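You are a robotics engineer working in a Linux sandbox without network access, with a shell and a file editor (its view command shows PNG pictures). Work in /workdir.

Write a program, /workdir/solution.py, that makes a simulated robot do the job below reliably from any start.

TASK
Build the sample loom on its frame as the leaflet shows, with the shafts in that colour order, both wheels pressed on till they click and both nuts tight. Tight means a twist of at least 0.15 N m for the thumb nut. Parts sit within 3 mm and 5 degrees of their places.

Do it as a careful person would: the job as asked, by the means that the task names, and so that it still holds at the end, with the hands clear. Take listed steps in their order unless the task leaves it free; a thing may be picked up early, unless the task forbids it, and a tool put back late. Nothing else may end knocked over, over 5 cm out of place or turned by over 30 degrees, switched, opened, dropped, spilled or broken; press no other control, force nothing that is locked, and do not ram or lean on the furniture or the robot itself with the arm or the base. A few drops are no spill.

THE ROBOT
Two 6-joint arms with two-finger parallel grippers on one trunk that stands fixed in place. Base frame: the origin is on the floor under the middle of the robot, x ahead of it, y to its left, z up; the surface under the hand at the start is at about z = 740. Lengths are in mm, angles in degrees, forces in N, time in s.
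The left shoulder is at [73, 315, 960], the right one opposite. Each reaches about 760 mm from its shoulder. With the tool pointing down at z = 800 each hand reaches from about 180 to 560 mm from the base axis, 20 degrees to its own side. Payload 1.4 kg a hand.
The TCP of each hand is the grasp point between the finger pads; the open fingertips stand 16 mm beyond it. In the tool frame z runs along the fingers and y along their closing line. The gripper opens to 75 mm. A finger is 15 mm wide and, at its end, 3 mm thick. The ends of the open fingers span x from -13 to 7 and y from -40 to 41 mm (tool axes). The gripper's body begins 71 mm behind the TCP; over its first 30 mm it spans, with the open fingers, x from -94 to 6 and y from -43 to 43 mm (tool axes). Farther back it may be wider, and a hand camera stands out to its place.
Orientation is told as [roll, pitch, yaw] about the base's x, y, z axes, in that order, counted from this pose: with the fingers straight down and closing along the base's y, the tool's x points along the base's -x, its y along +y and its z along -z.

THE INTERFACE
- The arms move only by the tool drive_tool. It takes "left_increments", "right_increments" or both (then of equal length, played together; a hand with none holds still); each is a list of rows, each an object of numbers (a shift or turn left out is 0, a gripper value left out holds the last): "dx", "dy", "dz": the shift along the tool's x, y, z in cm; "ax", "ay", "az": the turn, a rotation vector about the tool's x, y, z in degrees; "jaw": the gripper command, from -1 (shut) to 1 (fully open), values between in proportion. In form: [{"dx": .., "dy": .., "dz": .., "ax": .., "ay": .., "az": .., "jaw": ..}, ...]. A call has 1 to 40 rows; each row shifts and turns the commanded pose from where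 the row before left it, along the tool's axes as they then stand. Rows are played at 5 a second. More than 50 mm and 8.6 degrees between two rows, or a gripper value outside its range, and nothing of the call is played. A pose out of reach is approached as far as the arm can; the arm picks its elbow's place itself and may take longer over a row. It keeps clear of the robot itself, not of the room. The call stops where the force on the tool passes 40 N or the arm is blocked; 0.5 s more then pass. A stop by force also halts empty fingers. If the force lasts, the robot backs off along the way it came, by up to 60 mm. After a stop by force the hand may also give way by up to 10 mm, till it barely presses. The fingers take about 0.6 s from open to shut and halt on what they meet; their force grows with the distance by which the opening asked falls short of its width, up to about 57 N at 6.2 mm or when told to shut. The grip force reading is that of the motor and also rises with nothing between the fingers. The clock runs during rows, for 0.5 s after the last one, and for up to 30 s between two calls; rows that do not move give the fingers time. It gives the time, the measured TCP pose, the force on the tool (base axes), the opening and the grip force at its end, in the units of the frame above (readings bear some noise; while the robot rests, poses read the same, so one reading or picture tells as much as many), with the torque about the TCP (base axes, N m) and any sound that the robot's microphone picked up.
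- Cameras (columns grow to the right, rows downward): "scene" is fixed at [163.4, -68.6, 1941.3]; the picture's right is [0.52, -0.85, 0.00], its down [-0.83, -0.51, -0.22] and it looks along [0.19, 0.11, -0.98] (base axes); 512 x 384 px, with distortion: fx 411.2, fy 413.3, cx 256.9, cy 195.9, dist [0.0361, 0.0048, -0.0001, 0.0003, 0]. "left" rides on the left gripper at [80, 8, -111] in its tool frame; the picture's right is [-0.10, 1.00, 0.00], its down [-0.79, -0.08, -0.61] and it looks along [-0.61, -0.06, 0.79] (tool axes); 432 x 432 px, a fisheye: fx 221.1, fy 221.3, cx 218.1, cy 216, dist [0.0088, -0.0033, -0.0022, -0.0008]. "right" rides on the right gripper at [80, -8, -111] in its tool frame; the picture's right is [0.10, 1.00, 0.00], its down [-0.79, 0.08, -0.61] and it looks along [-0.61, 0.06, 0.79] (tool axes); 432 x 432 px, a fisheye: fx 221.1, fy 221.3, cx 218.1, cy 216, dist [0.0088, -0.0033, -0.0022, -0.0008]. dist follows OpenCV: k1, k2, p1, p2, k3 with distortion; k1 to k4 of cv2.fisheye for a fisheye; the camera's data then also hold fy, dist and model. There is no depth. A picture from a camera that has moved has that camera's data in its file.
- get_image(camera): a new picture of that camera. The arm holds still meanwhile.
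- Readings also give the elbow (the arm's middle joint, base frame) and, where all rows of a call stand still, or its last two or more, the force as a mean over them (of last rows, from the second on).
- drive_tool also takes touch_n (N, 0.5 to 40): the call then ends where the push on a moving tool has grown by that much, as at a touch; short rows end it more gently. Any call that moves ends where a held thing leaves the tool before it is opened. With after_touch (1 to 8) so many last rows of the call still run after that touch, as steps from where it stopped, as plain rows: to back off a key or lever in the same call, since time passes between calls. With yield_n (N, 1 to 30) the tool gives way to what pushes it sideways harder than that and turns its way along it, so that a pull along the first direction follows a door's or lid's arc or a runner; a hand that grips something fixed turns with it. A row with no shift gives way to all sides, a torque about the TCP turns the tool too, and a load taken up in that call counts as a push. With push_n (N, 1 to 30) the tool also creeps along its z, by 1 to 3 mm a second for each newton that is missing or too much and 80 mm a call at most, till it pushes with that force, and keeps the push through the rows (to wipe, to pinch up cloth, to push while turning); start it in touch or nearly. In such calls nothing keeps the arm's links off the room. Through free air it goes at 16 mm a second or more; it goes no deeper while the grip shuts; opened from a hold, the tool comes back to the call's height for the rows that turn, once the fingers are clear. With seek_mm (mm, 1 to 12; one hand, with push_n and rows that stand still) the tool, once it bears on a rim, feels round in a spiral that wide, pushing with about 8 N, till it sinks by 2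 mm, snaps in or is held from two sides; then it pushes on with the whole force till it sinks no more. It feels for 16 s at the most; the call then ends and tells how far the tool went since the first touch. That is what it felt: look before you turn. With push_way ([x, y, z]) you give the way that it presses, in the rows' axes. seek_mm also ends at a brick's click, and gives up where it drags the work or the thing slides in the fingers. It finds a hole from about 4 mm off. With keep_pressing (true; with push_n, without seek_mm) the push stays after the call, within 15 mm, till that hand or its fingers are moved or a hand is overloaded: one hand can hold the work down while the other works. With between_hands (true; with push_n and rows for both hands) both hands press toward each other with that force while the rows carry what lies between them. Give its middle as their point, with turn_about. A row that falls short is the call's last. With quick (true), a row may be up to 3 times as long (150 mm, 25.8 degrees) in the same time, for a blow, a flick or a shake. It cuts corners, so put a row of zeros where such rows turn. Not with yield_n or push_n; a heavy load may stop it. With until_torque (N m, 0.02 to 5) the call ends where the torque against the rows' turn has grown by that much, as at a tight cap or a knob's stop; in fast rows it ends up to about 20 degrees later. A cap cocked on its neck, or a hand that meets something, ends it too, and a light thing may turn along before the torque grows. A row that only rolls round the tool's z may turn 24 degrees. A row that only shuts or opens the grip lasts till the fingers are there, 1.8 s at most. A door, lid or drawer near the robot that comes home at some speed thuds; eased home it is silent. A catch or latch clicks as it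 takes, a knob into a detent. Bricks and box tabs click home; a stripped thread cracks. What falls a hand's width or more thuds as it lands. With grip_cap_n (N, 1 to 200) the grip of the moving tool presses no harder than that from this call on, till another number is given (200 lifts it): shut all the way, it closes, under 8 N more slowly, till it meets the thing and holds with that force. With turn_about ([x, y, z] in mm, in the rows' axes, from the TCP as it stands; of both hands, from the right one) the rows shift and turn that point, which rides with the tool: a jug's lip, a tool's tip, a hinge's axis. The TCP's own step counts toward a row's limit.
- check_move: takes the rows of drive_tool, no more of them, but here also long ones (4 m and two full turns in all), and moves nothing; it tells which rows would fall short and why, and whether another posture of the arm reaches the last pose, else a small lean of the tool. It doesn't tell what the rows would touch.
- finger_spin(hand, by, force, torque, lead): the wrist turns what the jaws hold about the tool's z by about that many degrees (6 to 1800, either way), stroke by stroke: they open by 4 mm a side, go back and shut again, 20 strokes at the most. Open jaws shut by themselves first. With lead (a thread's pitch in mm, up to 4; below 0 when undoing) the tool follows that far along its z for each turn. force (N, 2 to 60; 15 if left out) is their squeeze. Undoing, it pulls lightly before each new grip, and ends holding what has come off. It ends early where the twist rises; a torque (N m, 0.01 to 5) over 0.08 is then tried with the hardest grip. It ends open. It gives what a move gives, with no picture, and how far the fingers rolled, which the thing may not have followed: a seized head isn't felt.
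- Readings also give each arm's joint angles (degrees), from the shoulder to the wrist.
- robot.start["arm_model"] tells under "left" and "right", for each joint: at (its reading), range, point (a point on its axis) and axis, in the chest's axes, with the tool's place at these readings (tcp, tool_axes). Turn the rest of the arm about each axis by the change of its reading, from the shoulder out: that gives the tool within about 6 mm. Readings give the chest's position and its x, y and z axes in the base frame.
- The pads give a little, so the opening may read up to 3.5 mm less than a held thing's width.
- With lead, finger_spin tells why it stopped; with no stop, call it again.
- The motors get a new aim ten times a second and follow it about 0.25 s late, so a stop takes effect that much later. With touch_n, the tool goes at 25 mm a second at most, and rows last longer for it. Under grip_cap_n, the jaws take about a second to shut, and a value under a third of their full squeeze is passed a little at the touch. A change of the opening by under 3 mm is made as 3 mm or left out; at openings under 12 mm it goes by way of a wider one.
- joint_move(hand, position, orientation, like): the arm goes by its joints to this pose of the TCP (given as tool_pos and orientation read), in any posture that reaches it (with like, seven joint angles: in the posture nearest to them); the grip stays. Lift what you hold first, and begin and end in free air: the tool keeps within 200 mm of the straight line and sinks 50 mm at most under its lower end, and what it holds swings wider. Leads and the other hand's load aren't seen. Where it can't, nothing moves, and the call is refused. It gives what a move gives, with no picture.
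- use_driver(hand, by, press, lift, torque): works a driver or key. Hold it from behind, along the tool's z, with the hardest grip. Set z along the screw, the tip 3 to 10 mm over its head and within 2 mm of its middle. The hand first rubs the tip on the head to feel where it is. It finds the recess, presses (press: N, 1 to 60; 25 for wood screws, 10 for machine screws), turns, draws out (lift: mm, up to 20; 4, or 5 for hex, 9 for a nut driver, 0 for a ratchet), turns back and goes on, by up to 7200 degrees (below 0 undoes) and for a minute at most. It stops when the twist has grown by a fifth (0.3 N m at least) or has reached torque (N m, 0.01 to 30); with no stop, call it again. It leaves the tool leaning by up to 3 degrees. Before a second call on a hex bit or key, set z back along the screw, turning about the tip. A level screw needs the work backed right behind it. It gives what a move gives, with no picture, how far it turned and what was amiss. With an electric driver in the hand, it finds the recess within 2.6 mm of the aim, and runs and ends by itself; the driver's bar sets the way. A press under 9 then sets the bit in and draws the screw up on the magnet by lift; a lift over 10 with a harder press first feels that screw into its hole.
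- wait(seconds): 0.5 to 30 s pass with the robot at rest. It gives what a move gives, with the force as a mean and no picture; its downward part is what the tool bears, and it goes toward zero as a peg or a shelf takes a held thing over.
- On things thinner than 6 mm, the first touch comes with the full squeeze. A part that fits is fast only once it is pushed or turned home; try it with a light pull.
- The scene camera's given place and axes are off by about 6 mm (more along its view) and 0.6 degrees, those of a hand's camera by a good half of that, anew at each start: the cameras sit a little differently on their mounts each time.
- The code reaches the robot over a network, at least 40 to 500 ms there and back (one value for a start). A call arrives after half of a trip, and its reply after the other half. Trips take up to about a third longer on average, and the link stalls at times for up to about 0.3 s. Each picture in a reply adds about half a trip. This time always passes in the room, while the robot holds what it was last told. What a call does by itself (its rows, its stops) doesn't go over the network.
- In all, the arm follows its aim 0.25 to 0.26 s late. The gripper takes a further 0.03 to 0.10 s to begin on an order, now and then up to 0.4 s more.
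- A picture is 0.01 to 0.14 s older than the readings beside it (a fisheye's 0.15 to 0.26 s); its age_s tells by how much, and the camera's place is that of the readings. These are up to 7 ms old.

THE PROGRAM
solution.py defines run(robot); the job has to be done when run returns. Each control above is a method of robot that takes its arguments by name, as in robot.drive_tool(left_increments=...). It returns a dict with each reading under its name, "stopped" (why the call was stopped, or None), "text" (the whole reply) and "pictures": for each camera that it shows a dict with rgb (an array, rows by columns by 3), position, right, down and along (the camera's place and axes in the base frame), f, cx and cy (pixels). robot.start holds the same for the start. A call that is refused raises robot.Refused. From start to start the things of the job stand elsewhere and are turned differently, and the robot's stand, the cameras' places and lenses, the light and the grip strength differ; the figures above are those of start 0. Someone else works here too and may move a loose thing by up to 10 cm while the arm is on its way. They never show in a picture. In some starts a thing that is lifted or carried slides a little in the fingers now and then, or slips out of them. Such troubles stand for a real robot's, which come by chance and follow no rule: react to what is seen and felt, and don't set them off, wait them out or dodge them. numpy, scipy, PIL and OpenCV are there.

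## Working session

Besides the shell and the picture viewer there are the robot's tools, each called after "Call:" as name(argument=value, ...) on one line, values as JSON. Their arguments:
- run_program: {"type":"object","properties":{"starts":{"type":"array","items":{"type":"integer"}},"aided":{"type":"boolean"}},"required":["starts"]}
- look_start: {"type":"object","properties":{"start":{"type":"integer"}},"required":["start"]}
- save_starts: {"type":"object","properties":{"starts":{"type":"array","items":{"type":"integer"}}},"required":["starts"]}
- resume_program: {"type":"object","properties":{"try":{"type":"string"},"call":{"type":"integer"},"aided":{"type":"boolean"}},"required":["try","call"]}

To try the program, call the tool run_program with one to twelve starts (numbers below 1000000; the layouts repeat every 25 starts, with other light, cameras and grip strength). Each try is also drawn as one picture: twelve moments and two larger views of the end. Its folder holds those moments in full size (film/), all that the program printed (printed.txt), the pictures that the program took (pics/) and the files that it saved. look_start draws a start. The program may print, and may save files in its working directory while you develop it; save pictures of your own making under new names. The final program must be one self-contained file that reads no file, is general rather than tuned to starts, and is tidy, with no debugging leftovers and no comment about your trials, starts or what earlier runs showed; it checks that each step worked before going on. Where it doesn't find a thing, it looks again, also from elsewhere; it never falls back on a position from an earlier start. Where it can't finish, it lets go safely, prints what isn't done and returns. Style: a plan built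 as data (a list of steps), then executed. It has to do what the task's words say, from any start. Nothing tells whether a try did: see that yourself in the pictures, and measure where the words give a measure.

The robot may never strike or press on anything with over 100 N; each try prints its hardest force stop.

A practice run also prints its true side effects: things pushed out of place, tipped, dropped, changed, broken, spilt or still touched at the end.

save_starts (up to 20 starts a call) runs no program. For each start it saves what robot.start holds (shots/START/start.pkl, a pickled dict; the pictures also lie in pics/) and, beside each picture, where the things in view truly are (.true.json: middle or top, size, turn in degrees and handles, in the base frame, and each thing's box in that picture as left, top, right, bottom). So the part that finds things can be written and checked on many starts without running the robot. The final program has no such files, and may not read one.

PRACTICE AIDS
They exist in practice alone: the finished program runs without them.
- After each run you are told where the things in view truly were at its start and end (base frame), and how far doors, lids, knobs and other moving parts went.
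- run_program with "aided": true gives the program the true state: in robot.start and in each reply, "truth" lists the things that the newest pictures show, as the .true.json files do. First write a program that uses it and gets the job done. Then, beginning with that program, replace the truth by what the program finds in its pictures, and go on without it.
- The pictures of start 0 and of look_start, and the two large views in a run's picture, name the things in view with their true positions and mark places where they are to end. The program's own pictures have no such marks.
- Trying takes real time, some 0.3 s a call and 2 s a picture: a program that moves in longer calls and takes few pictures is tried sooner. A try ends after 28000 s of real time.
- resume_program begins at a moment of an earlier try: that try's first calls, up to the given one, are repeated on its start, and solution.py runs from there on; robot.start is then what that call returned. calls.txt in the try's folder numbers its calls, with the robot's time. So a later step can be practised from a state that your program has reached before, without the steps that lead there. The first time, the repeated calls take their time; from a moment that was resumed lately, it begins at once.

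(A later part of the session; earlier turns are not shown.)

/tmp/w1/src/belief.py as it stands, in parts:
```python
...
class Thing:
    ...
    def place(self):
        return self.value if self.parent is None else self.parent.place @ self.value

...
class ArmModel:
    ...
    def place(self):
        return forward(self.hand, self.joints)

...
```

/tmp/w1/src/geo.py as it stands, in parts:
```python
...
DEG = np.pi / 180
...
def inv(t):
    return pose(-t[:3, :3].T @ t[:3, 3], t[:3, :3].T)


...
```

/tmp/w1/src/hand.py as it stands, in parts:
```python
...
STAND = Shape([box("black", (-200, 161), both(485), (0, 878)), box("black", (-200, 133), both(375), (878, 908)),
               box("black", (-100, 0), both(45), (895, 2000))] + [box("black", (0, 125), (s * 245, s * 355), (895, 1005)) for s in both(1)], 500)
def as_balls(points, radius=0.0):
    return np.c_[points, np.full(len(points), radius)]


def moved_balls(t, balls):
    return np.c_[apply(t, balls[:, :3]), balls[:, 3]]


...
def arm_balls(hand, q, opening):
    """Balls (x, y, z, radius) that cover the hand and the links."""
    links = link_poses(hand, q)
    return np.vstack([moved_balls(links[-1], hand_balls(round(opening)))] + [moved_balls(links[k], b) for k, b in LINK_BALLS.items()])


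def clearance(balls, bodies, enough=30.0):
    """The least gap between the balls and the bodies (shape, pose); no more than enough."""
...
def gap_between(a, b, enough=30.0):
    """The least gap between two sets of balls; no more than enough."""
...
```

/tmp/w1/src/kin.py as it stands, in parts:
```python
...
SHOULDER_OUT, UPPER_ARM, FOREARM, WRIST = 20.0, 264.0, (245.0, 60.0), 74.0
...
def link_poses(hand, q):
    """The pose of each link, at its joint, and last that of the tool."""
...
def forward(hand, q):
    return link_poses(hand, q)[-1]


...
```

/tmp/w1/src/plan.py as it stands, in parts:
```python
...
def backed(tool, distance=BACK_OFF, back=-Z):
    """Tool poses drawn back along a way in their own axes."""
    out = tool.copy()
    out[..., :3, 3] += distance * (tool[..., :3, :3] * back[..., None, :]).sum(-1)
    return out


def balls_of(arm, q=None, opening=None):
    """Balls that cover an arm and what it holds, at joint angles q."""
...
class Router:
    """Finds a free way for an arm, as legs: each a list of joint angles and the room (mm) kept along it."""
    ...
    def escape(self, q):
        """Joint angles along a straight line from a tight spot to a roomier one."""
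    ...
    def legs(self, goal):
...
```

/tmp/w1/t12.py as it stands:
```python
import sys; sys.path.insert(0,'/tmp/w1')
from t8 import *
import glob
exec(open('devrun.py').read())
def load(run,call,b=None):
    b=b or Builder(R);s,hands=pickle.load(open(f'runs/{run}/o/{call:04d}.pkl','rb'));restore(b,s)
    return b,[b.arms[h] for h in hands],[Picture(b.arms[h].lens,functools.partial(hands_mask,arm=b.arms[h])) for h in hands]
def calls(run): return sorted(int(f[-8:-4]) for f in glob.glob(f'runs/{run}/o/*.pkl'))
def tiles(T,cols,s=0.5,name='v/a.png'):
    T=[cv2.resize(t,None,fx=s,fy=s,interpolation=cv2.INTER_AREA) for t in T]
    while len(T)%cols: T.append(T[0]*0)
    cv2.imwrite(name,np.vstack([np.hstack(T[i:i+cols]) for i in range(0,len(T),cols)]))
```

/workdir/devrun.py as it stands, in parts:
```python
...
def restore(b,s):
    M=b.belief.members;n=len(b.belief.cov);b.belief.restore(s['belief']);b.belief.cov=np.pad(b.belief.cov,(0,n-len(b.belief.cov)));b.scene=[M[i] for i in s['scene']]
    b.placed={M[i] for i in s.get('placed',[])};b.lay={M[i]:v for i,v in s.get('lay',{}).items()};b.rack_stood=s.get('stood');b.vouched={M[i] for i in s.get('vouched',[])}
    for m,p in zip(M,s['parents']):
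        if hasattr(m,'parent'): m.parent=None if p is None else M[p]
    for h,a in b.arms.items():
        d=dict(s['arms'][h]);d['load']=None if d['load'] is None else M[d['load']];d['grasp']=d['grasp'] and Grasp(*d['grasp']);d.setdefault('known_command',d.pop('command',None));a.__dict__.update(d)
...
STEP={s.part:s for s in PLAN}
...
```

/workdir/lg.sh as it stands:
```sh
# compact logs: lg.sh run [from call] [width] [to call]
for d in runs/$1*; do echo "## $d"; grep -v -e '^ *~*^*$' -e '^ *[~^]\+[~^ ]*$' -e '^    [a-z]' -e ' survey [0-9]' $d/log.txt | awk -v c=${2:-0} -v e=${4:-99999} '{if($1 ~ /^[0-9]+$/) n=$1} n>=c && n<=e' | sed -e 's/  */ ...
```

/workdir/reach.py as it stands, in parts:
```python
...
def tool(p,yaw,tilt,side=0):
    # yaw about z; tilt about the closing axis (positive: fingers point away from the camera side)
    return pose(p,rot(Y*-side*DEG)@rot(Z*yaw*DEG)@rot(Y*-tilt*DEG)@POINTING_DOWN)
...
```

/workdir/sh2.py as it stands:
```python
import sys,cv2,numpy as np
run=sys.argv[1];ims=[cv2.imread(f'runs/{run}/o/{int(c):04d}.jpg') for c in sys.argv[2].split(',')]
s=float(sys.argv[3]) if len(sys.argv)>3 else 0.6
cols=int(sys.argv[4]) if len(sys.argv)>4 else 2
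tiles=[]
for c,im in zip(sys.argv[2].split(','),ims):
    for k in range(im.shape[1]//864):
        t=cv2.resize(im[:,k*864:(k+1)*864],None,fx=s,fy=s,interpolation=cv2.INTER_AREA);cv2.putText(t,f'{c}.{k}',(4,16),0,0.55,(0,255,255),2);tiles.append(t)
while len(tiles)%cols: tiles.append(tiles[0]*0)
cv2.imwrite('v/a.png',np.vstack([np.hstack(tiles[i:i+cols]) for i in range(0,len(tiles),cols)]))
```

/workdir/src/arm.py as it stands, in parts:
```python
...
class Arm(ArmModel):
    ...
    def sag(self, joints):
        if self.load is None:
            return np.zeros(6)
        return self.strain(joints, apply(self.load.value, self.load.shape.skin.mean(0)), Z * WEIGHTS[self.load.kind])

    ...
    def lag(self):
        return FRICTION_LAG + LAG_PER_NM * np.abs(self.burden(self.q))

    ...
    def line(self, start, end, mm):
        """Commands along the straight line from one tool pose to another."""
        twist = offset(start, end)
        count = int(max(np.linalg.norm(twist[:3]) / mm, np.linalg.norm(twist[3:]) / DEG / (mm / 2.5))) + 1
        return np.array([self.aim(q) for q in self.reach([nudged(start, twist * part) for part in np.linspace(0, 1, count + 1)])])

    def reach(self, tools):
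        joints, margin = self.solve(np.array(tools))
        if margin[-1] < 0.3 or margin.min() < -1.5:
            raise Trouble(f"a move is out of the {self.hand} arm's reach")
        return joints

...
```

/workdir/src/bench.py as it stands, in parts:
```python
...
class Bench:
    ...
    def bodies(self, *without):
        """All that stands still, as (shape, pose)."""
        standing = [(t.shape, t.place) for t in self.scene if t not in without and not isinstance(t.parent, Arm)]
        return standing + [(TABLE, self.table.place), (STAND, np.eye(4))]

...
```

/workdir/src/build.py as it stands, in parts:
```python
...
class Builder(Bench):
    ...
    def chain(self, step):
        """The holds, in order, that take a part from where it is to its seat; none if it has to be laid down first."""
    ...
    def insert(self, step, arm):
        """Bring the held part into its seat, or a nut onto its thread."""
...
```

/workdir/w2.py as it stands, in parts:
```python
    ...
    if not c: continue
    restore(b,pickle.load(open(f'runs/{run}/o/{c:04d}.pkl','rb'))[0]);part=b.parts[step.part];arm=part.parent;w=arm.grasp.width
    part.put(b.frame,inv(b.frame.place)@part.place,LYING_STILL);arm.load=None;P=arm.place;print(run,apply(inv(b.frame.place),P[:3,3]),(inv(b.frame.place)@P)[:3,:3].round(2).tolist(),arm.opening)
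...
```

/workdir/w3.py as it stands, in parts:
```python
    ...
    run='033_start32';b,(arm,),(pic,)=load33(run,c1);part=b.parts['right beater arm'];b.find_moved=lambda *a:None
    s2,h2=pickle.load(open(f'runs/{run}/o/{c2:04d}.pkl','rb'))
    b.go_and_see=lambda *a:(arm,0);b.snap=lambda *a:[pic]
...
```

```bash
cd /workdir && cat t12.py | head -30; cat > /tmp/a.py <<'EOF'
import sys; sys.path.insert(0,'/workdir')
from t12 import *
import glob
b,arms,pics=load('035_start305',788)
a=b.arms['left'];st=STEP['red shaft'];part=b.parts['red shaft']
ch=b.chain(st);h=ch[0];tool=backed(part.place@h.grasp.tool,h.grasp.run,h.grasp.back);goal=a.reach([tool])[0]
print('goal',goal/DEG,tool[:3,3])
R=Router(a,b.bodies(),40,b.rng)
def own(hand,q):
    L=link_poses(hand,q);B=arm_balls(hand,q,40);B=np.vstack([B[:-15],B[-5:]])
    up=moved_balls(L[1],as_balls(np.linspace((0,0,0),(0,0,UPPER_ARM-60),8),42))
    return round(gap_between(B,up,200),1),round(clearance(B,[(STAND,np.eye(4))],200),1),round(clearance(arm_balls(hand,q,40),[(STAND,np.eye(4))],200),1)
for q in R.escape(goal): print(q/DEG,forward('left',q)[:3,3],own('left',q))
for corners,room in R.legs(goal): print('leg',room,corners[-1]/DEG,forward('left',corners[-1])[:3,3],own('left',corners[-1]))
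Q=[]
for f in glob.glob('runs/035_start3[012]*/o/*.pkl')[::2]:
    s,_=pickle.load(open(f,'rb'))
    for hd,d in s['arms'].items():
        if d['q'][2]>135*DEG or d['q'][1]<-50*DEG: Q.append((own(hd,d['q']),hd,(d['q']/DEG).round()))
for r in sorted(Q,key=lambda r:r[0][0])[:8]: print(r)
for r in sorted(Q,key=lambda r:r[0][1])[:8]: print(r)
EOF
OMP_NUM_THREADS=1 python3 /tmp/a.py
```

```text
import sys; sys.path.insert(0,'/workdir')
from t8 import *
import glob
exec(open('devrun.py').read())
def load(run,call,b=None):
    b=b or Builder(R);s,hands=pickle.load(open(f'runs/{run}/o/{call:04d}.pkl','rb'));restore(b,s)
    return b,[b.arms[h] for h in hands],[Picture(b.arms[h].lens,functools.partial(hands_mask,arm=b.arms[h])) for h in hands]
def calls(run): return sorted(int(f[-8:-4]) for f in glob.glob(f'runs/{run}/o/*.pkl'))
def tiles(T,cols,s=0.5,name='v/a.png'):
    T=[cv2.resize(t,None,fx=s,fy=s,interpolation=cv2.INTER_AREA) for t in T]
    while len(T)%cols: T.append(T[0]*0)
    cv2.imwrite(name,np.vstack([np.hstack(T[i:i+cols]) for i in range(0,len(T),cols)]))
goal [  5.4 -55.4 159.9  16.5  94.7   3.1] [298.  289.1 945.6]
[  5.4 -55.4 159.9  16.5  94.7   3.1] [298.  289.1 945.6] (np.float64(13.5), np.float64(4.9), np.float64(4.9))
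leg 27.0 [-34.7 -13.1 103.1  60.5  88.5  -9.3] [ 293.2  465.1 1046.2] (np.float64(99.2), np.float64(102.9), np.float64(49.4))
leg 27.0 [  5.4 -55.4 159.9  16.5  94.7   3.1] [298.  289.1 945.6] (np.float64(13.5), np.float64(4.9), np.float64(4.9))
((np.float64(8.6), np.float64(-0.4), np.float64(-0.4)), 'left', array([  5., -56., 160.,  19.,  97.,   6.]))
((np.float64(34.3), np.float64(14.5), np.float64(14.5)), 'right', array([ 13., -30., 169., -28., 102.,   4.]))
((np.float64(42.8), np.float64(22.0), np.float64(22.0)), 'left', array([  3., -31., 155.,  29.,  68.,  41.]))
((np.float64(44.8), np.float64(31.1), np.float64(27.6)), 'left', array([ 59.,  10., 166., -83., 109., -65.]))
((np.float64(44.9), np.float64(31.2), np.float64(27.6)), 'left', array([ 59.,  10., 166., -83., 109., -65.]))
((np.float64(46.9), np.float64(24.4), np.float64(24.4)), 'left', array([-29., -34., 149.,  18.,  67., -18.]))
((np.float64(47.0), np.float64(23.0), np.float64(23.0)), 'left', array([ 28., -28., 163., -10.,  40.,  40.]))
((np.float64(47.2), np.float64(23.0), np.float64(23.0)), 'left', array([ 28., -28., 163., -10.,  40.,  40.]))
((np.float64(8.6), np.float64(-0.4), np.float64(-0.4)), 'left', array([  5., -56., 160.,  19.,  97.,   6.]))
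((np.float64(71.7), np.float64(8.4), np.float64(8.4)), 'right', array([  2.,  -8., 152.,   5.,  89.,  21.]))
((np.float64(135.5), np.float64(9.8), np.float64(9.8)), 'right', array([ 37.,   5., 138.,  13., 106.,  50.]))
((np.float64(92.8), np.float64(9.8), np.float64(9.8)), 'right', array([ 16.,  -3., 148.,   8.,  99.,  30.]))
((np.float64(34.3), np.float64(14.5), np.float64(14.5)), 'right', array([ 13., -30., 169., -28., 102.,   4.]))
((np.float64(75.1), np.float64(17.6), np.float64(17.6)), 'right', array([ 18., -10., 148.,  16., 100.,  31.]))
((np.float64(51.0), np.float64(19.4), np.float64(19.4)), 'right', array([  3., -16., 151.,  14.,  90.,  21.]))
((np.float64(42.8), np.float64(22.0), np.float64(22.0)), 'left', array([  3., -31., 155.,  29.,  68.,  41.]))
```

```bash
cd /workdir && sh lg.sh 035_start324 1130 170 1300 | tail -75; sh lg.sh 035_start322 345 170 480
```

```text
## runs/035_start324
1131 2254s look arm 2 share 0.77 seen 91 
1133 2256s look arm 1 share 0.77 seen 63 
1136 2261s look arm 1 share 0.71 seen 64 
1137 2266s closing [0.6 -0.3 -0.2 0.2 -0.1 0.1] [-0 0.1 0 -0.6 0 0.1]
1143 2272s look arm 2 share 0.85 seen 91 
1143 2272s chain left c=0.0 p=[5 -0 84] z=[-0.5 -0 -0.9] y=[0 -1 0] | right c=1.4 p=[0 7 43] z=[0 -0.9 0.5] y=[1 0 0] | left c=0.2 p=[0 -3 77] z=[0 0.9 0.5] y=[-1 0 0] | 
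 >> jump right [-1.5 -1 0 ]
1148 2283s look arm 1 share 0.79 seen 50 
1152 2290s look arm 2 share 0.84 seen 92 
1154 2292s look arm 1 share 0.88 seen 41 
1157 2296s look arm 1 share 0.86 seen 40 
1158 2301s closing [0.6 0.4 0.3 -0.3 -0.1 -0.2] [-0.1 0.1 -0.1 0.3 -0.1 -0 ]
1164 2308s look arm 2 share 0.78 seen 94 
1164 2308s chain right c=0.0 p=[-0 6 43] z=[0 -0.9 0.5] y=[1 -0 -0] | left c=0.2 p=[5 0 85] z=[-0.5 0 -0.9] y=[0 -1 0] | right c=2.9 p=[0 4 54] z=[0 -0.9 -0.3] y=[-1 0 0]
1171 2322s look arm 1 share 0.78 seen 28 
1177 2330s look arm 2 share 0.74 seen 93 
1179 2332s look arm 1 share 0.73 seen 63 
1182 2337s look arm 1 share 0.74 seen 64 
1183 2342s closing [0.7 0.2 0.6 -0 -0 -0.2] [-0.2 -0 0.5 -0.9 -0.1 0.2]
1189 2349s look arm 2 share 0.84 seen 92 
1189 2349s chain left c=0.0 p=[5 0 84] z=[-0.5 -0 -0.9] y=[0 -1 0] | right c=1.4 p=[0 7 43] z=[0 -0.9 0.5] y=[1 0 0] | left c=0.2 p=[0 -3 77] z=[0 0.9 0.5] y=[-1 0 0] | r
 >> jump left [-0.2 0.8 0.8]
1194 2360s look arm 1 share 0.75 seen 50 
 >> jump right [-0.8 0.7 -0.6]
1199 2368s look arm 2 share 0.83 seen 92 
1201 2370s look arm 1 share 0.89 seen 41 
1204 2374s look arm 1 share 0.91 seen 43 
1205 2379s closing [-0.7 0.2 -0.2 0.1 0.1 -0.2] [0.2 -0 -0 0.2 0.4 0.1]
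1211 2386s look arm 2 share 0.77 seen 97 
1211 2386s chain right c=0.0 p=[-0 8 43] z=[-0 -0.9 0.5] y=[1 -0 0] | left c=0.8 p=[0 -8 88] z=[0 0.6 -0.8] y=[-1 0 0] | right c=2.4 p=[0 3 55] z=[0 -0.9 -0.5] y=[-1 0 0]
1218 2401s look arm 1 share 0.92 seen 18 
1222 2407s look arm 2 share 0.71 seen 22 
1224 2409s look arm 1 share 0.00 seen 0 
1227 2414s look arm 1 share 0.00 seen 0 
1228 2418s closing [-0.8 0.1 -0.6 -0.1 -0 0.2] [0.1 -0.1 0.1 -0.1 0 0.1]
1234 2425s look arm 2 share 0.80 seen 33 
1234 2425s TROUBLE could not get a hold on it that suits its place
1234 2425s out [0 0 0] 14
1237 2428s look arm 1 share 0.73 seen 12 
1237 2428s chain left c=0.0 p=[-0 -8 90] z=[0 0.6 -0.8] y=[-1 0 -0] | right c=3.4 p=[0 3 55] z=[0 -0.9 -0.5] y=[-1 0 0] |
1243 2440s look arm 1 share 0.80 seen 50 
1247 2445s look arm 2 share 0.87 seen 91 
1249 2448s look arm 1 share 0.86 seen 49 
1252 2452s look arm 1 share 0.85 seen 51 
1253 2458s closing [0.1 -0 -0.2 -0.1 0 0.2] [-0.1 0 -0.3 0.5 0.1 0 ]
1259 2464s look arm 2 share 0.81 seen 58 
1259 2464s chain right c=0.0 p=[0 3 54] z=[-0 -0.9 -0.5] y=[-1 0 -0] |
 >> jump left [0.8 -0.4 0 ]
 >> jump right [0.7 -0.9 0.4]
1269 2482s look arm 1 share 0.81 seen 25 
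1277 2500s look arm 2 share 0.80 seen 47 
1277 2500s at [[-0.8 1.1] [-0.8 1.1]] [30.2 30.1]
1278 2506s entered [[-0.1 1.3 0 ] [-0.1 1.4 0 ]] [16.7 16.7] 5
1279 2508s glided [[0.2 1.1 0 ] [0.2 1.2 0 ]] [0.1 0.2]
1282 2509s look arm 2 share 0.78 seen 47 
1282 2509s at [[0.5 0.1] [0.5 0.3]] [0.1 0.1]
1284 2513s out [0 -0 -48] -8.00
1288 2516s look arm 2 share 0.87 seen 82 
1288 2516s seated? [[-0.1 0.4 0 ] [-0.1 0.5 0 ]] [0.1 0.1] 82.06 0.87
=== reed call 1288 t 2516 real 4372 cpu 220
1288 2516s chain right c=5.5 p=[0 -6 95] z=[0 0.3 -0.9] y=[-1 0 0] |
1291 2529s TROUBLE found no free way for the right arm
1291 2529s out [0 0 0] 14
1291 2529s out [0 0 0] 14
 >> jump right [-1.3 -0.9 -2.6]
1299 2552s look reed 1 share 0.82 seen 177 
1299 2552s chain right c=6.2 p=[-0 -6 95] z=[0 0.3 -0.9] y=[-1 0 0] |
## runs/035_start322
 345 674s look beam 1 share 0.73 seen 37 
 >> jump left [0.3 -0.6 0.7]
 352 688s look beam 2 share 0.71 seen 88 
 354 690s look beam 1 share 0.70 seen 51 
 357 695s look beam 1 share 0.66 seen 46 
 358 699s closing [0.6 -3.3 1.8 0.4 0.1 0.4] [-0.2 0.1 -0.2 0.2 -0.1 -0.1]
 361 709s closing [0.1 -2.7 0.8 0.1 -0.4 0.2] [-0.3 0.1 -0.3 0.3 -0.3 -0.3]
 367 716s look beam 2 share 0.79 seen 72 
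 367 716s chain left c=0.0 p=[-3 2 9] z=[1 -0 -0] y=[0 0 1] |
 371 727s look beam 1 share 0.95 seen 28 
 >> jump right [2.6 0.1 -1 ]
 378 738s look beam 2 share 0.82 seen 121 
 378 738s at [[-0.7 0.4] [0 0.4]] [20.2 20.4]
 379 743s entered [[-0.3 -1.5 0 ] [-0.1 -1.4 0 ]] [11.1 14.4] 5
 380 748s worked 2.00 [[-0.4 -1.2 0 ] [-2.1 -1.2 0 ]] [5.3 3.8]
 381 750s glided [[1 -0.2 0 ] [0.2 -0.1 0 ]] [-0.5 0.7]
 384 751s look beam 2 share 0.85 seen 89 
 384 751s at [[0.7 0.3] [1 0.3]] [-0.2 1.8]
 386 753s out [-0 -0 -40] -8.32
 387 756s out [-0.1 1.4 -7.9] 7.52
 391 759s look beam 2 share 0.42 seen 140 WIDE
 391 759s seated? [[-1.6 -0.2 0 ] [2.5 0.1 0 ]] [5.3 15.1] 140.77 0.42
 >> jump left [0.1 0.1 0.3]
 400 777s look beam 1 share 0.21 seen 105 
 400 777s seated? [[-1.6 -0.2 0 ] [2.5 0.1 0 ]] [5.3 15.1] 105.69 0.21
 403 784s look beam 1 share 0.18 seen 123 
 403 784s seated? [[-1.6 -0.2 0 ] [2.5 0.1 0 ]] [5.3 15.1] 123.66 0.18
 403 784s TROUBLE it does not sit in its place
 403 784s out [0 0 0] 14
 403 784s out [0 0 0] 14
 407 794s look beam 1 share 0.26 seen 115 
 411 806s found beam 0.50 [580.9 4.6 843 ] [-2.4 1.6 1.5]
 >> jump right [-1.6 0.3 -1.7]
 417 820s found beam 0.57 [633.6 19.9 744.5] [-16.5 4.6 165 ]
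 420 828s look beam 1 share 0.51 seen 112 SLID [-45.2 13 61 ]
 425 842s look beam 1 share 0.82 seen 88 SLID [-39.9 11.5 53.9]
 428 846s found beam 0.32 [577.7 30.5 799.6] [-15.8 2.8 169.4]
 >> jump left [1.8 -4.5 2 ]
 433 856s found beam 0.57 [644 -68.7 744.5] [-98.5 21.5 133.1]
 440 903s look beam 1 share 0.58 seen 83 SLID [-62.3 36.4 61.8]
 443 907s way round [-8.6 4.7] [560.6 -27.7 832.6] [-175.9 13.9 15.5]
 446 910s way round [17.8 27.7] [560.8 -28.9 834.2] [-174.9 14.2 3.2]
 451 924s way round [42.8 54.7] [560.6 -26.8 835.3] [-173.1 12 2.4]
 >> jump right [0.8 1.8 1.6]
 455 930s way round [70.5 74.1] [560.2 -26.5 835.3] [-172.8 11.8 2 ]
 455 930s chain right c=4.5 p=[-0 -40 7] z=[-0 -0.6 0.8] y=[-1 0 0] | left c=4.1 p=[0 6 9] z=[-0 -0.9 -0.5] y=[1 -0 0] |
 460 945s look beam 1 share 0.92 seen 65 
 463 950s look beam 1 share 0.88 seen 63 
 464 954s closing [-0.2 0.9 0.4 -0 -0.1 0.3] [0.1 -0.1 -0 0.1 0.1 0.2]
 468 959s look beam 1 share 0.90 seen 20 
 468 959s chain right c=0.0 p=[-0 -40 8] z=[-0 -0.6 0.8] y=[-1 0 -0] | left c=4.0 p=[0 6 9] z=[-0 -0.9 -0.5] y=[1 -0 0] |
 474 973s look beam 1 share 0.77 seen 21 
 478 978s look beam 2 share 0.62 seen 27 SLID [-4.8 -0 9.9]
 480 980s look beam 1 share 0.63 seen 9 WIDE
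```

```bash
cd /workdir && python3 sh2.py 035_start322 378,384,391 0.9 2; sed -n '379,392p' runs/035_start322/calls.txt | tr '\n' ';'; for s in 301 305 309 313 315 318 319 320 322 324; do awk '/=== back beam/,/=== front beam/' runs/035_start$s/log.txt | grep "chain\| out \|seated" | tail -4 | cut -c1-130; echo; done
```

```text
379 743.0 s drive_tool;380 748.4 s drive_tool;381 749.6 s drive_tool;382 750.7 s wait;383 750.8 s get_image;384 751.0 s get_image;385 752.0 s drive_tool;386 753.4 s drive_tool;387 755.8 s drive_tool;388 757.5 s drive_tool;389 758.6 s wait;390 758.7 s get_image;391 758.8 s get_image;392 763.2 s drive_tool; 341   777s chain right c=0.0 p=[ 0. 42. 18.] z=[ 0. -0. -1.] y=[-1.  0. -0.] | left c=2.1 p=[-5.  2.  9.] z=[1. 0. 0.] y=[0. 0. 1
 366   825s chain left c=0.0 p=[-4.  3.  9.] z=[ 1. -0. -0.] y=[0. 0. 1.] |
 386   871s out [ -0.   0. -40.] -7.57
 390   875s seated? [[0.6 0.2 0. ] [0.4 0.2 0. ]] [-0.1  0. ] 132.62 0.96

 366   665s chain left c=0.0 p=[ 4. -3.  9.] z=[-1.   0.2 -0. ] y=[-0.  0.  1.] |
 393   707s out [ -0.   0. -40.] -8.99
 394   709s out [-0. -0. -8.] 7.28
 398   712s seated? [[0.5 0.2 0. ] [0.2 0.2 0. ]] [-0.4  0. ] 151.98 0.88

 374   788s chain left c=0.0 p=[-4. -3.  9.] z=[1.  0.2 0. ] y=[-0.  0. -1.] |
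 401   843s out [  0.  -0. -40.] -8.46
 402   846s out [-0.  0. -8.] 6.81
 406   849s seated? [[1.  0.5 0. ] [0.6 0.5 0. ]] [ 0.2 -0.4] 120.80 0.92

 293   527s chain right c=0.0 p=[-0. 44. 22.] z=[-0.  -0.2 -1. ] y=[-1.  0. -0.] | left c=4.6 p=[4. 3. 9.] z=[-1.  -0.2  0. ] y=[ 
 315   559s chain left c=0.0 p=[2. 4. 9.] z=[-1.  -0.2  0. ] y=[ 0. -0. -1.] |
 336   601s out [ -0.1  -6.9 -39.4] -6.89
 340   604s seated? [[ 1.2  0.4  0. ] [-0.3  0.4  0. ]] [-0.3  0.3] 167.43 0.94

 400   899s chain left c=0.0 p=[-9. -4.  9.] z=[1.  0.2 0. ] y=[ 0. -0. -1.] |
 428   962s out [ -0.   0. -32.] -8.86
 429   964s out [  0.2 -14.   -7.7] 10.20
 433   968s seated? [[ 0.2 -0.8  0. ] [ 0.7 -0.8  0. ]] [1.4 0.4] 123.99 0.88

 296   635s chain right c=6.5 p=[ 0.  2. 19.] z=[ 0.  0. -1.] y=[1. 0. 0.] |
 310   660s chain right c=0.0 p=[-0.  2. 18.] z=[-0. -0. -1.] y=[ 1.  0. -0.] |
 337   706s out [ -0.  -0. -32.] -7.95
 341   709s seated? [[0.5 0.1 0. ] [0.  0.1 0. ]] [-0.5 -0.3] 193.86 0.90

 286   533s chain right c=10.1 p=[  0. -42.  19.] z=[ 0.  0. -1.] y=[1. 0. 0.] |
 300   561s chain right c=0.0 p=[ -0. -42.  17.] z=[-0. -0. -1.] y=[ 1. -0. -0.] |
 324   601s out [  0.   0. -32.] -8.86
 328   604s seated? [[0.7 0.3 0. ] [0.4 0.3 0. ]] [-0.2 -0.2] 135.99 0.92

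 348   696s chain left c=0.0 p=[-4. -4.  9.] z=[1.  0.2 0. ] y=[ 0.  0. -1.] |
 369   742s out [ -0.  -0. -40.] -8.10
 370   745s out [ 0. -0. -8.] 7.13
 374   747s seated? [[0.9 0.3 0. ] [1.3 0.3 0. ]] [ 0.1 -0.6] 169.45 0.92

 468   959s chain right c=0.0 p=[ -0. -40.   8.] z=[-0.  -0.6  0.8] y=[-1.  0. -0.] | left c=4.0 p=[0. 6. 9.] z=[-0.  -0.9 -0.5] y
 490   996s chain left c=0.0 p=[ 0. 21.  5.] z=[-0.  -0.9 -0.5] y=[ 1. -0. -0.] |
 518  1045s out [-30.1  -0.9 -37.3] -8.11
 522  1049s seated? [[ 0.9 -0.3  0. ] [ 0.3 -0.3  0. ]] [ 0.1 -0.3] 154.31 0.84

 288   588s chain right c=6.4 p=[ 0.  2. 19.] z=[ 0.  0. -1.] y=[1. 0. 0.] |
 301   613s chain right c=0.0 p=[ 0.  2. 17.] z=[ 0.  0. -1.] y=[1. 0. 0.] |
 322   649s out [ -0.  -0. -32.] -8.75
 326   653s seated? [[0.7 0.4 0. ] [0.4 0.4 0. ]] [-0.  -0.5] 183.16 0.90
```

View /workdir/v/a.png

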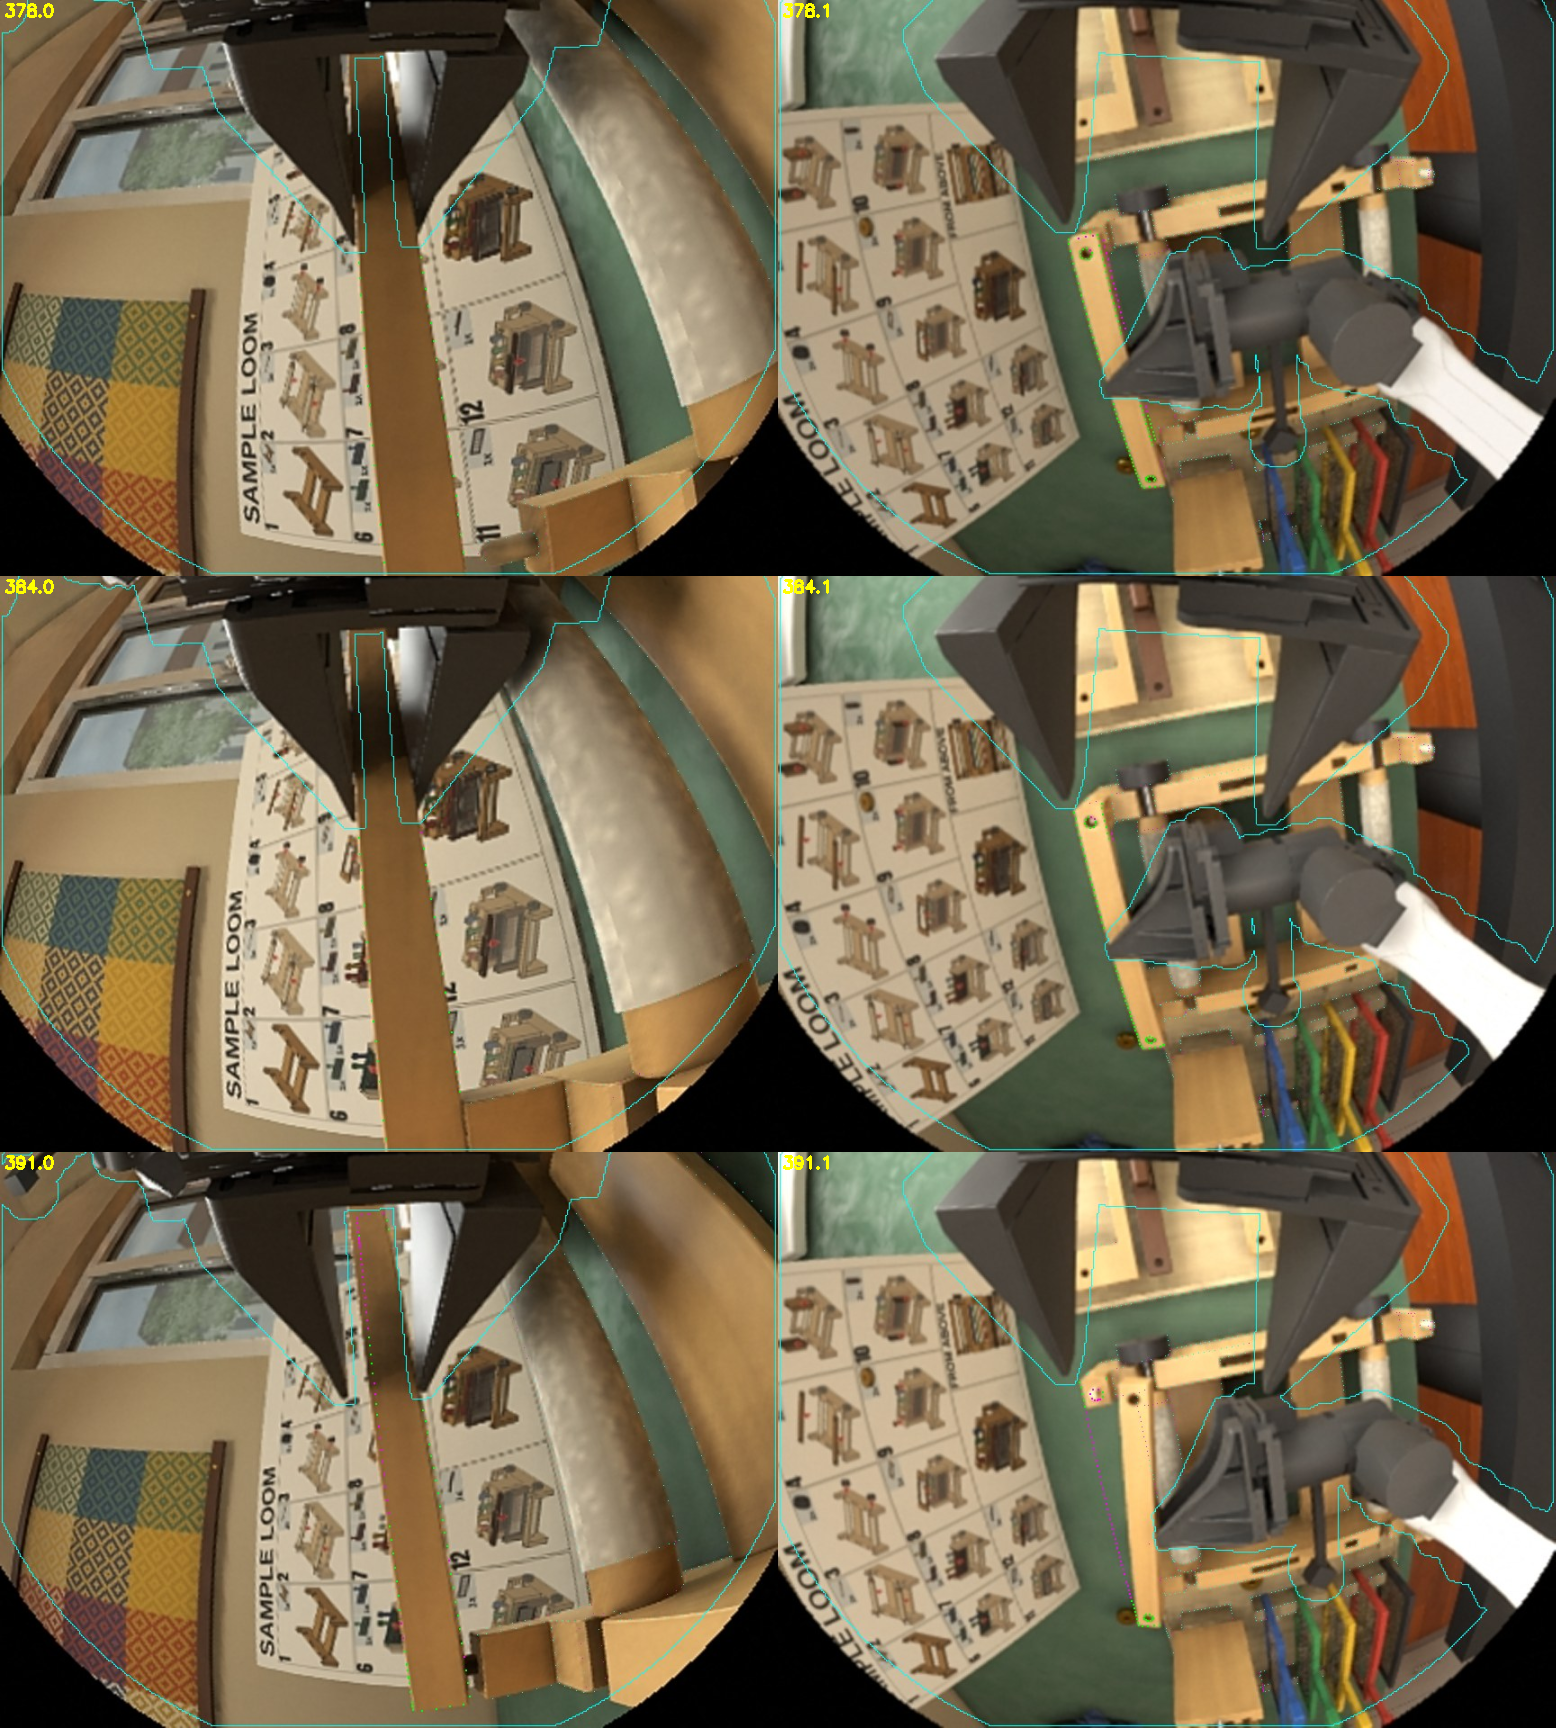

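```bash
cd /workdir && cat > /tmp/a.py <<'EOF'
import sys; sys.path.insert(0,'/workdir')
from t12 import *
for s,c2 in ((322,391),(301,390),(305,398),(309,406),(313,340),(315,433),(320,374)):
    run='035_start%d'%s;cs=calls(run);c1=cs[cs.index(c2)-1];out=[]
    for c in (c1,c2):
        b=Builder(R) if not out else b
        st,_=pickle.load(open(f'runs/{run}/o/{c:04d}.pkl','rb'));restore(b,st);a=b.arms['left']
        t=inv(b.frame.place)@a.place;out.append(1)
        bodies=b.bodies(b.parts['back beam'])
        B=balls_of(a)[:len(arm_balls('left',a.joints,a.opening))]
        print(s,c,t[:3,3],t[:3,2].round(2),'open',round(a.opening,1),'q',a.q/DEG,'cmd-q',(a.known_command-a.q)/DEG,'fing',round(clearance(B[:-48],bodies),1),'palm',round(clearance(B[-48:-15],bodies),1),'links',round(clearance(B[-15:],bodies),1))
EOF
OMP_NUM_THREADS=1 python3 /tmp/a.py
```

```text
322 384 [146.7   2.  109.9] [ 1. -0.  0.] open 17.5 q [ 43.4  69.3  89.  -69.7 131.5 -88.2] cmd-q [ 0.   0.7 -0.8 -0.6  0.4 -0.1] fing 4.9 palm 6.5 links 9.7
322 391 [107.    8.6 125.9] [ 1. -0.  0.] open 25.6 q [ 46.7  63.7  99.9 -76.7 135.6 -88.1] cmd-q [ 0.3 -0.6  0.2 -1.   0.2 -0.2] fing 19.9 palm 16.5 links 13.7
301 384 [145.    2.8 110.7] [ 1. -0.  0.] open 17.6 q [ 43.7  83.2  54.6 -45.9 132.8 -89.5] cmd-q [ 0.   1.1 -0.9 -1.2  0.1 -0.4] fing 7.4 palm 8.2 links 11.5
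301 390 [109.9   3.4 121.3] [ 1. -0.  0.] open 28.8 q [ 46.4  75.8  69.2 -54.1 135.3 -89.7] cmd-q [ 0.5 -0.1  1.2 -1.1  0.7  0.1] fing 13.4 palm 13.6 links 13.2
305 391 [147.6   3.8 109.2] [ 1.  -0.2 -0. ] open 17.5 q [ 48.6  78.2  65.9 -50.2 127.5 -87.1] cmd-q [ 0.2  0.6 -0.5  0.6  0.3  0.5] fing 4.3 palm 7.0 links 11.5
305 398 [109.1  17.1 123.7] [ 1.  -0.2  0. ] open 25.4 q [ 50.9  70.3  82.2 -60.4 129.9 -86.9] cmd-q [ 0.4 -0.7  0.4 -0.8  0.6 -0.1] fing 30.0 palm 16.4 links 13.8
309 399 [146.2  -4.6 109.3] [1.  0.2 0. ] open 17.5 q [ 50.7  84.1  52.2 -43.5 150.3  92.3] cmd-q [ 0.2  0.6 -0.6 -0.9  0.6  0.3] fing 5.0 palm 6.8 links 10.1
309 406 [111.1  -5.5 128.3] [1.  0.2 0. ] open 25.5 q [ 54.   77.5  63.9 -50.6 154.7  92.4] cmd-q [ 0.4 -0.8  0.8 -0.6  0.3  0.2] fing 29.2 palm 26.8 links 14.9
313 334 [146.2  -3.6 109.7] [1.  0.2 0. ] open 17.5 q [ 48.5  89.5  39.2 -39.8 147.3  91.4] cmd-q [ 0.2  1.6 -2.4 -0.5  1.   0. ] fing 4.8 palm 7.2 links 10.7
313 340 [112.3  -4.2 122.2] [1.  0.2 0. ] open 25.4 q [ 51.2  80.6  56.3 -48.7 150.   91.6] cmd-q [ 0.6 -0.4  0.3 -0.1  0.7  0.2] fing 24.2 palm 19.9 links 9.1
315 426 [140.8  -5.  110. ] [ 1.   0.2 -0. ] open 17.5 q [ 48.2  92.9  32.1 -32.3 148.1  90.6] cmd-q [ 0.2  1.4 -1.6 -1.3  1.   0.2] fing 9.6 palm 9.5 links 7.8
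315 433 [105.8  -8.8 132. ] [ 1.   0.2 -0. ] open 34.4 q [ 51.1  80.8  53.6 -42.5 150.5  90.8] cmd-q [ 0.3 -0.9  0.3 -0.5  0.7 -0.1] fing 30.0 palm 30.0 links 14.6
320 367 [145.1  -3.  109.7] [ 1.   0.2 -0. ] open 17.5 q [ 49.3  73.2  76.4 -58.9 150.1  87.7] cmd-q [ 0.2  1.1 -1.1 -1.6  0.5 -0.1] fing 6.1 palm 8.3 links 12.3
320 374 [109.8  -2.1 124. ] [1.  0.2 0. ] open 25.7 q [ 52.6  68.3  85.8 -65.  153.9  88.1] cmd-q [ 0.5 -0.7  0.4 -0.1  0.6  0.2] fing 24.3 palm 23.5 links 15.0
```

```bash
cd /workdir && grep -n "class ArmModel" -A75 src/belief.py | grep -v '^[0-9]*-$' | cut -c1-170; cat > /tmp/a.py <<'EOF'
import sys; sys.path.insert(0,'/workdir')
from t12 import *
np.set_printoptions(precision=2)
b=Builder(R)
for s,c2 in ((322,391),(301,390),(313,340)):
    run='035_start%d'%s;cs=calls(run);c1=cs[cs.index(c2)-1]
    s2,_=pickle.load(open(f'runs/{run}/o/{c2:04d}.pkl','rb'));restore(b,pickle.load(open(f'runs/{run}/o/{c1:04d}.pkl','rb'))[0]);a=b.arms['left']
    F=inv(b.frame.place);print(s,'start',(F@a.place)[:3,3],(F@a.place)[:3,2],'q',a.q/DEG,'lag',a.lag()/DEG,'sag',a.sag(a.joints)/DEG,'cmd',a.known_command/DEG)
    a.load=None
    for d in (40,48):
        p=a.line(a.place,backed(a.place,d),6);print('  aim',d,p[-1]/DEG)
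    print('  end q',s2['arms']['left']['q']/DEG,'cmd',s2['arms']['left']['known_command']/DEG)
EOF
OMP_NUM_THREADS=1 python3 /tmp/a.py
```

```text
89:class ArmModel:
90-    """An arm's true tool pose: the read joint angles plus fixed offsets, sag under load, backlash and a drifting slack."""
91-    USUAL = np.array([[0] * 6, [0, 0.05, 0.045, 0.26, 0.42, 0], [-0.1, 0, 0, 0, -0.07, 0], [0] * 6]) * DEG
92-    DOUBT = np.array([[0.6, 0.8, 0.8, 1.2, 2.0, 5.0], [0.01, 0.025, 0.04, 0.12, 0.25, 0.1],
93-                      [0.05, 0.01, 0.01, 0.03, 0.05, 0.04], [0.07, 0.06, 0.07, 0.14, 0.15, 0.15]]) * DEG
94-    MASSES = np.array([(0, 0, 0, 0), (1.3, 0, 0, 132), (0.95, 130, 0, 55), (0.45, 60, 0, 30), (0.35, 20, 0, 0), (0.75, 75, 0, -10)])
96-    def __init__(self, belief, hand):
97-        self.belief, self.hand, self.value = belief, hand, self.USUAL.ravel()
98-        self.slot = belief.enrol(self, self.DOUBT.ravel())
99-        self.q, self.play_state, self.opening, self.cached = np.zeros(6), np.zeros(6), 75.0, (None, None)
100-        s = SIDE[hand]
101-        axes = np.array([[0.0975 * s, 0.9953, 0], [-0.787, 0.077 * s, -0.6122], [-0.6093, 0.0597 * s, 0.7907]])
102-        mount = pose((80.3, -7.85 * s, -110.2), Rotation.from_matrix(axes.T).as_matrix())
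103-        self.camera = Thing(belief, "camera", None, self, mount, spread((2.5, 2.5, 5.5), 0.4))
105-    def correct(self, step):
106-        self.value = self.value + step
108-    def take_reading(self, reply):
109-        """Joint angles, sharpened by the tool pose that is read with them."""
110-        hand, q = self.hand, np.delete(reply[self.hand + "_joint angles"], 2) * DEG
111-        turn = Rotation.from_euler("xyz", reply[hand + "_orientation"], degrees=True).as_matrix() @ POINTING_DOWN
112-        tool, weight = forward(hand, q), 1 / spread(0.1, 0.04)
113-        error = np.r_[reply[hand + "_tool_pos"] - tool[:3, 3], rotvec(turn @ tool[:3, :3].T)]
114-        system = np.vstack([jacobian(hand, q) * weight[:, None], np.eye(6) / (0.04 * DEG)])
115-        q = q + np.linalg.lstsq(system, np.r_[error * weight, np.zeros(6)], rcond=None)[0]
116-        self.slacken(np.exp(-np.linalg.norm(q - self.q) / (25 * DEG)))
117-        self.play_state = np.clip(self.play_state + (q - self.q) / (0.11 * DEG), -1, 1)
118-        self.q, self.opening = q, reply[hand + "_gripper_width"]
120-    def slacken(self, kept):
121-        self.value = self.value * np.repeat([1, 1, 1, kept], 6)
122-        self.belief.fade(slice(self.slot.stop - 6, self.slot.stop), kept, self.DOUBT[3] * np.sqrt(1 - kept ** 2))
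124-    def doubt(self, times):
125-        self.belief.fade(slice(self.slot.stop - 6, self.slot.stop), 1.0, self.DOUBT[3] * times)
127-    def burden(self, q):
128-        """The torque (N m) of the arm's own weight on each joint."""
129-        links, s = np.array(link_poses(self.hand, q)[:6]), SIDE[self.hand]
130-        axes = np.einsum("nij,nj->ni", links[:, :3, :3], [Z * s, Y, Y, Y, -Z * s, X * s])
131-        levers = (np.einsum("nij,nj->ni", links[:, :3, :3], self.MASSES[:, 1:]) + links[:, :3, 3]) - links[:, None, :3, 3]
132-        moments = (np.triu(np.tile(self.MASSES[:, 0], (6, 1)))[..., None] * levers).sum(1) * 9.81e-3
133-        return moments[:, 0] * axes[:, 1] - moments[:, 1] * axes[:, 0]
135-    def error_terms(self, q):
136-        return np.c_[np.eye(6), np.diag(self.burden(q)), np.diag(self.play_state), np.eye(6)]
138-    @property
139-    def joints(self):
140-        """The true joint angles."""
141-        key = self.q.tobytes(), self.value.tobytes()
142-        if self.cached[0] != key:
143-            self.cached = key, self.q + self.error_terms(self.q) @ self.value
144-        return self.cached[1]
146-    @property
147-    def place(self):
148-        return forward(self.hand, self.joints)
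150-    def sensitivity(self):
151-        out = np.zeros((6, len(self.belief.cov)))
152-        out[:, self.slot] = np.kron(np.eye(2), self.place[:3, :3].T) @ jacobian(self.hand, self.joints) @ self.error_terms(self.q)
153-        return out
155-    def solve(self, tool):
156-        return inverse(self.hand, tool, self.value[:6])
158-    def reading_at(self, joints):
159-        return joints - self.error_terms(joints) @ self.value
322 start [146.69   1.98 109.86] [ 1.   -0.02  0.01] q [ 43.36  69.32  88.98 -69.7  131.49 -88.21] lag [0.2  0.84 0.6  0.91 0.3  0.3 ] sag [ 0.   -0.24 -0.13 -0.58 -0.   -0.14] cmd [ 43.37  69.99  88.19 -70.29 131.93 -88.3 ]
  aim 40 [ 46.79  66.07  98.38 -75.79 134.93 -88.21]
  aim 48 [ 47.52  65.52 100.09 -76.93 135.66 -88.21]
  end q [ 46.67  63.71  99.89 -76.7  135.59 -88.11] cmd [ 46.93  63.07 100.12 -77.66 135.81 -88.27]
301 start [145.05   2.83 110.72] [ 1.   -0.01  0.  ] q [ 43.74  83.18  54.58 -45.94 132.83 -89.48] lag [0.2  0.94 0.6  0.91 0.3  0.3 ] sag [ 0.   -0.27 -0.16 -0.59  0.01 -0.14] cmd [ 43.76  84.25  53.67 -47.15 132.98 -89.89]
  aim 40 [ 46.69  76.76  69.48 -54.31 135.77 -89.4 ]
  aim 48 [ 47.31  75.73  71.95 -55.74 136.4  -89.39]
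  end q [ 46.36  75.83  69.17 -54.11 135.31 -89.68] cmd [ 46.87  75.78  70.42 -55.24 135.96 -89.58]
313 start [146.25  -3.59 109.67] [0.99 0.16 0.  ] q [ 48.48  89.55  39.18 -39.82 147.31  91.39] lag [0.2  0.96 0.6  0.91 0.3  0.3 ] sag [ 0.   -0.3  -0.18 -0.69  0.01  0.14] cmd [ 48.66  91.17  36.82 -40.33 148.36  91.41]
  aim 40 [ 51.91  82.45  54.7  -48.   150.75  91.63]
  aim 48 [ 52.62  81.4   57.02 -49.22 151.47  91.69]
  end q [ 51.24  80.58  56.27 -48.69 150.03  91.6 ] cmd [ 51.87  80.22  56.59 -48.77 150.69  91.8 ]
```

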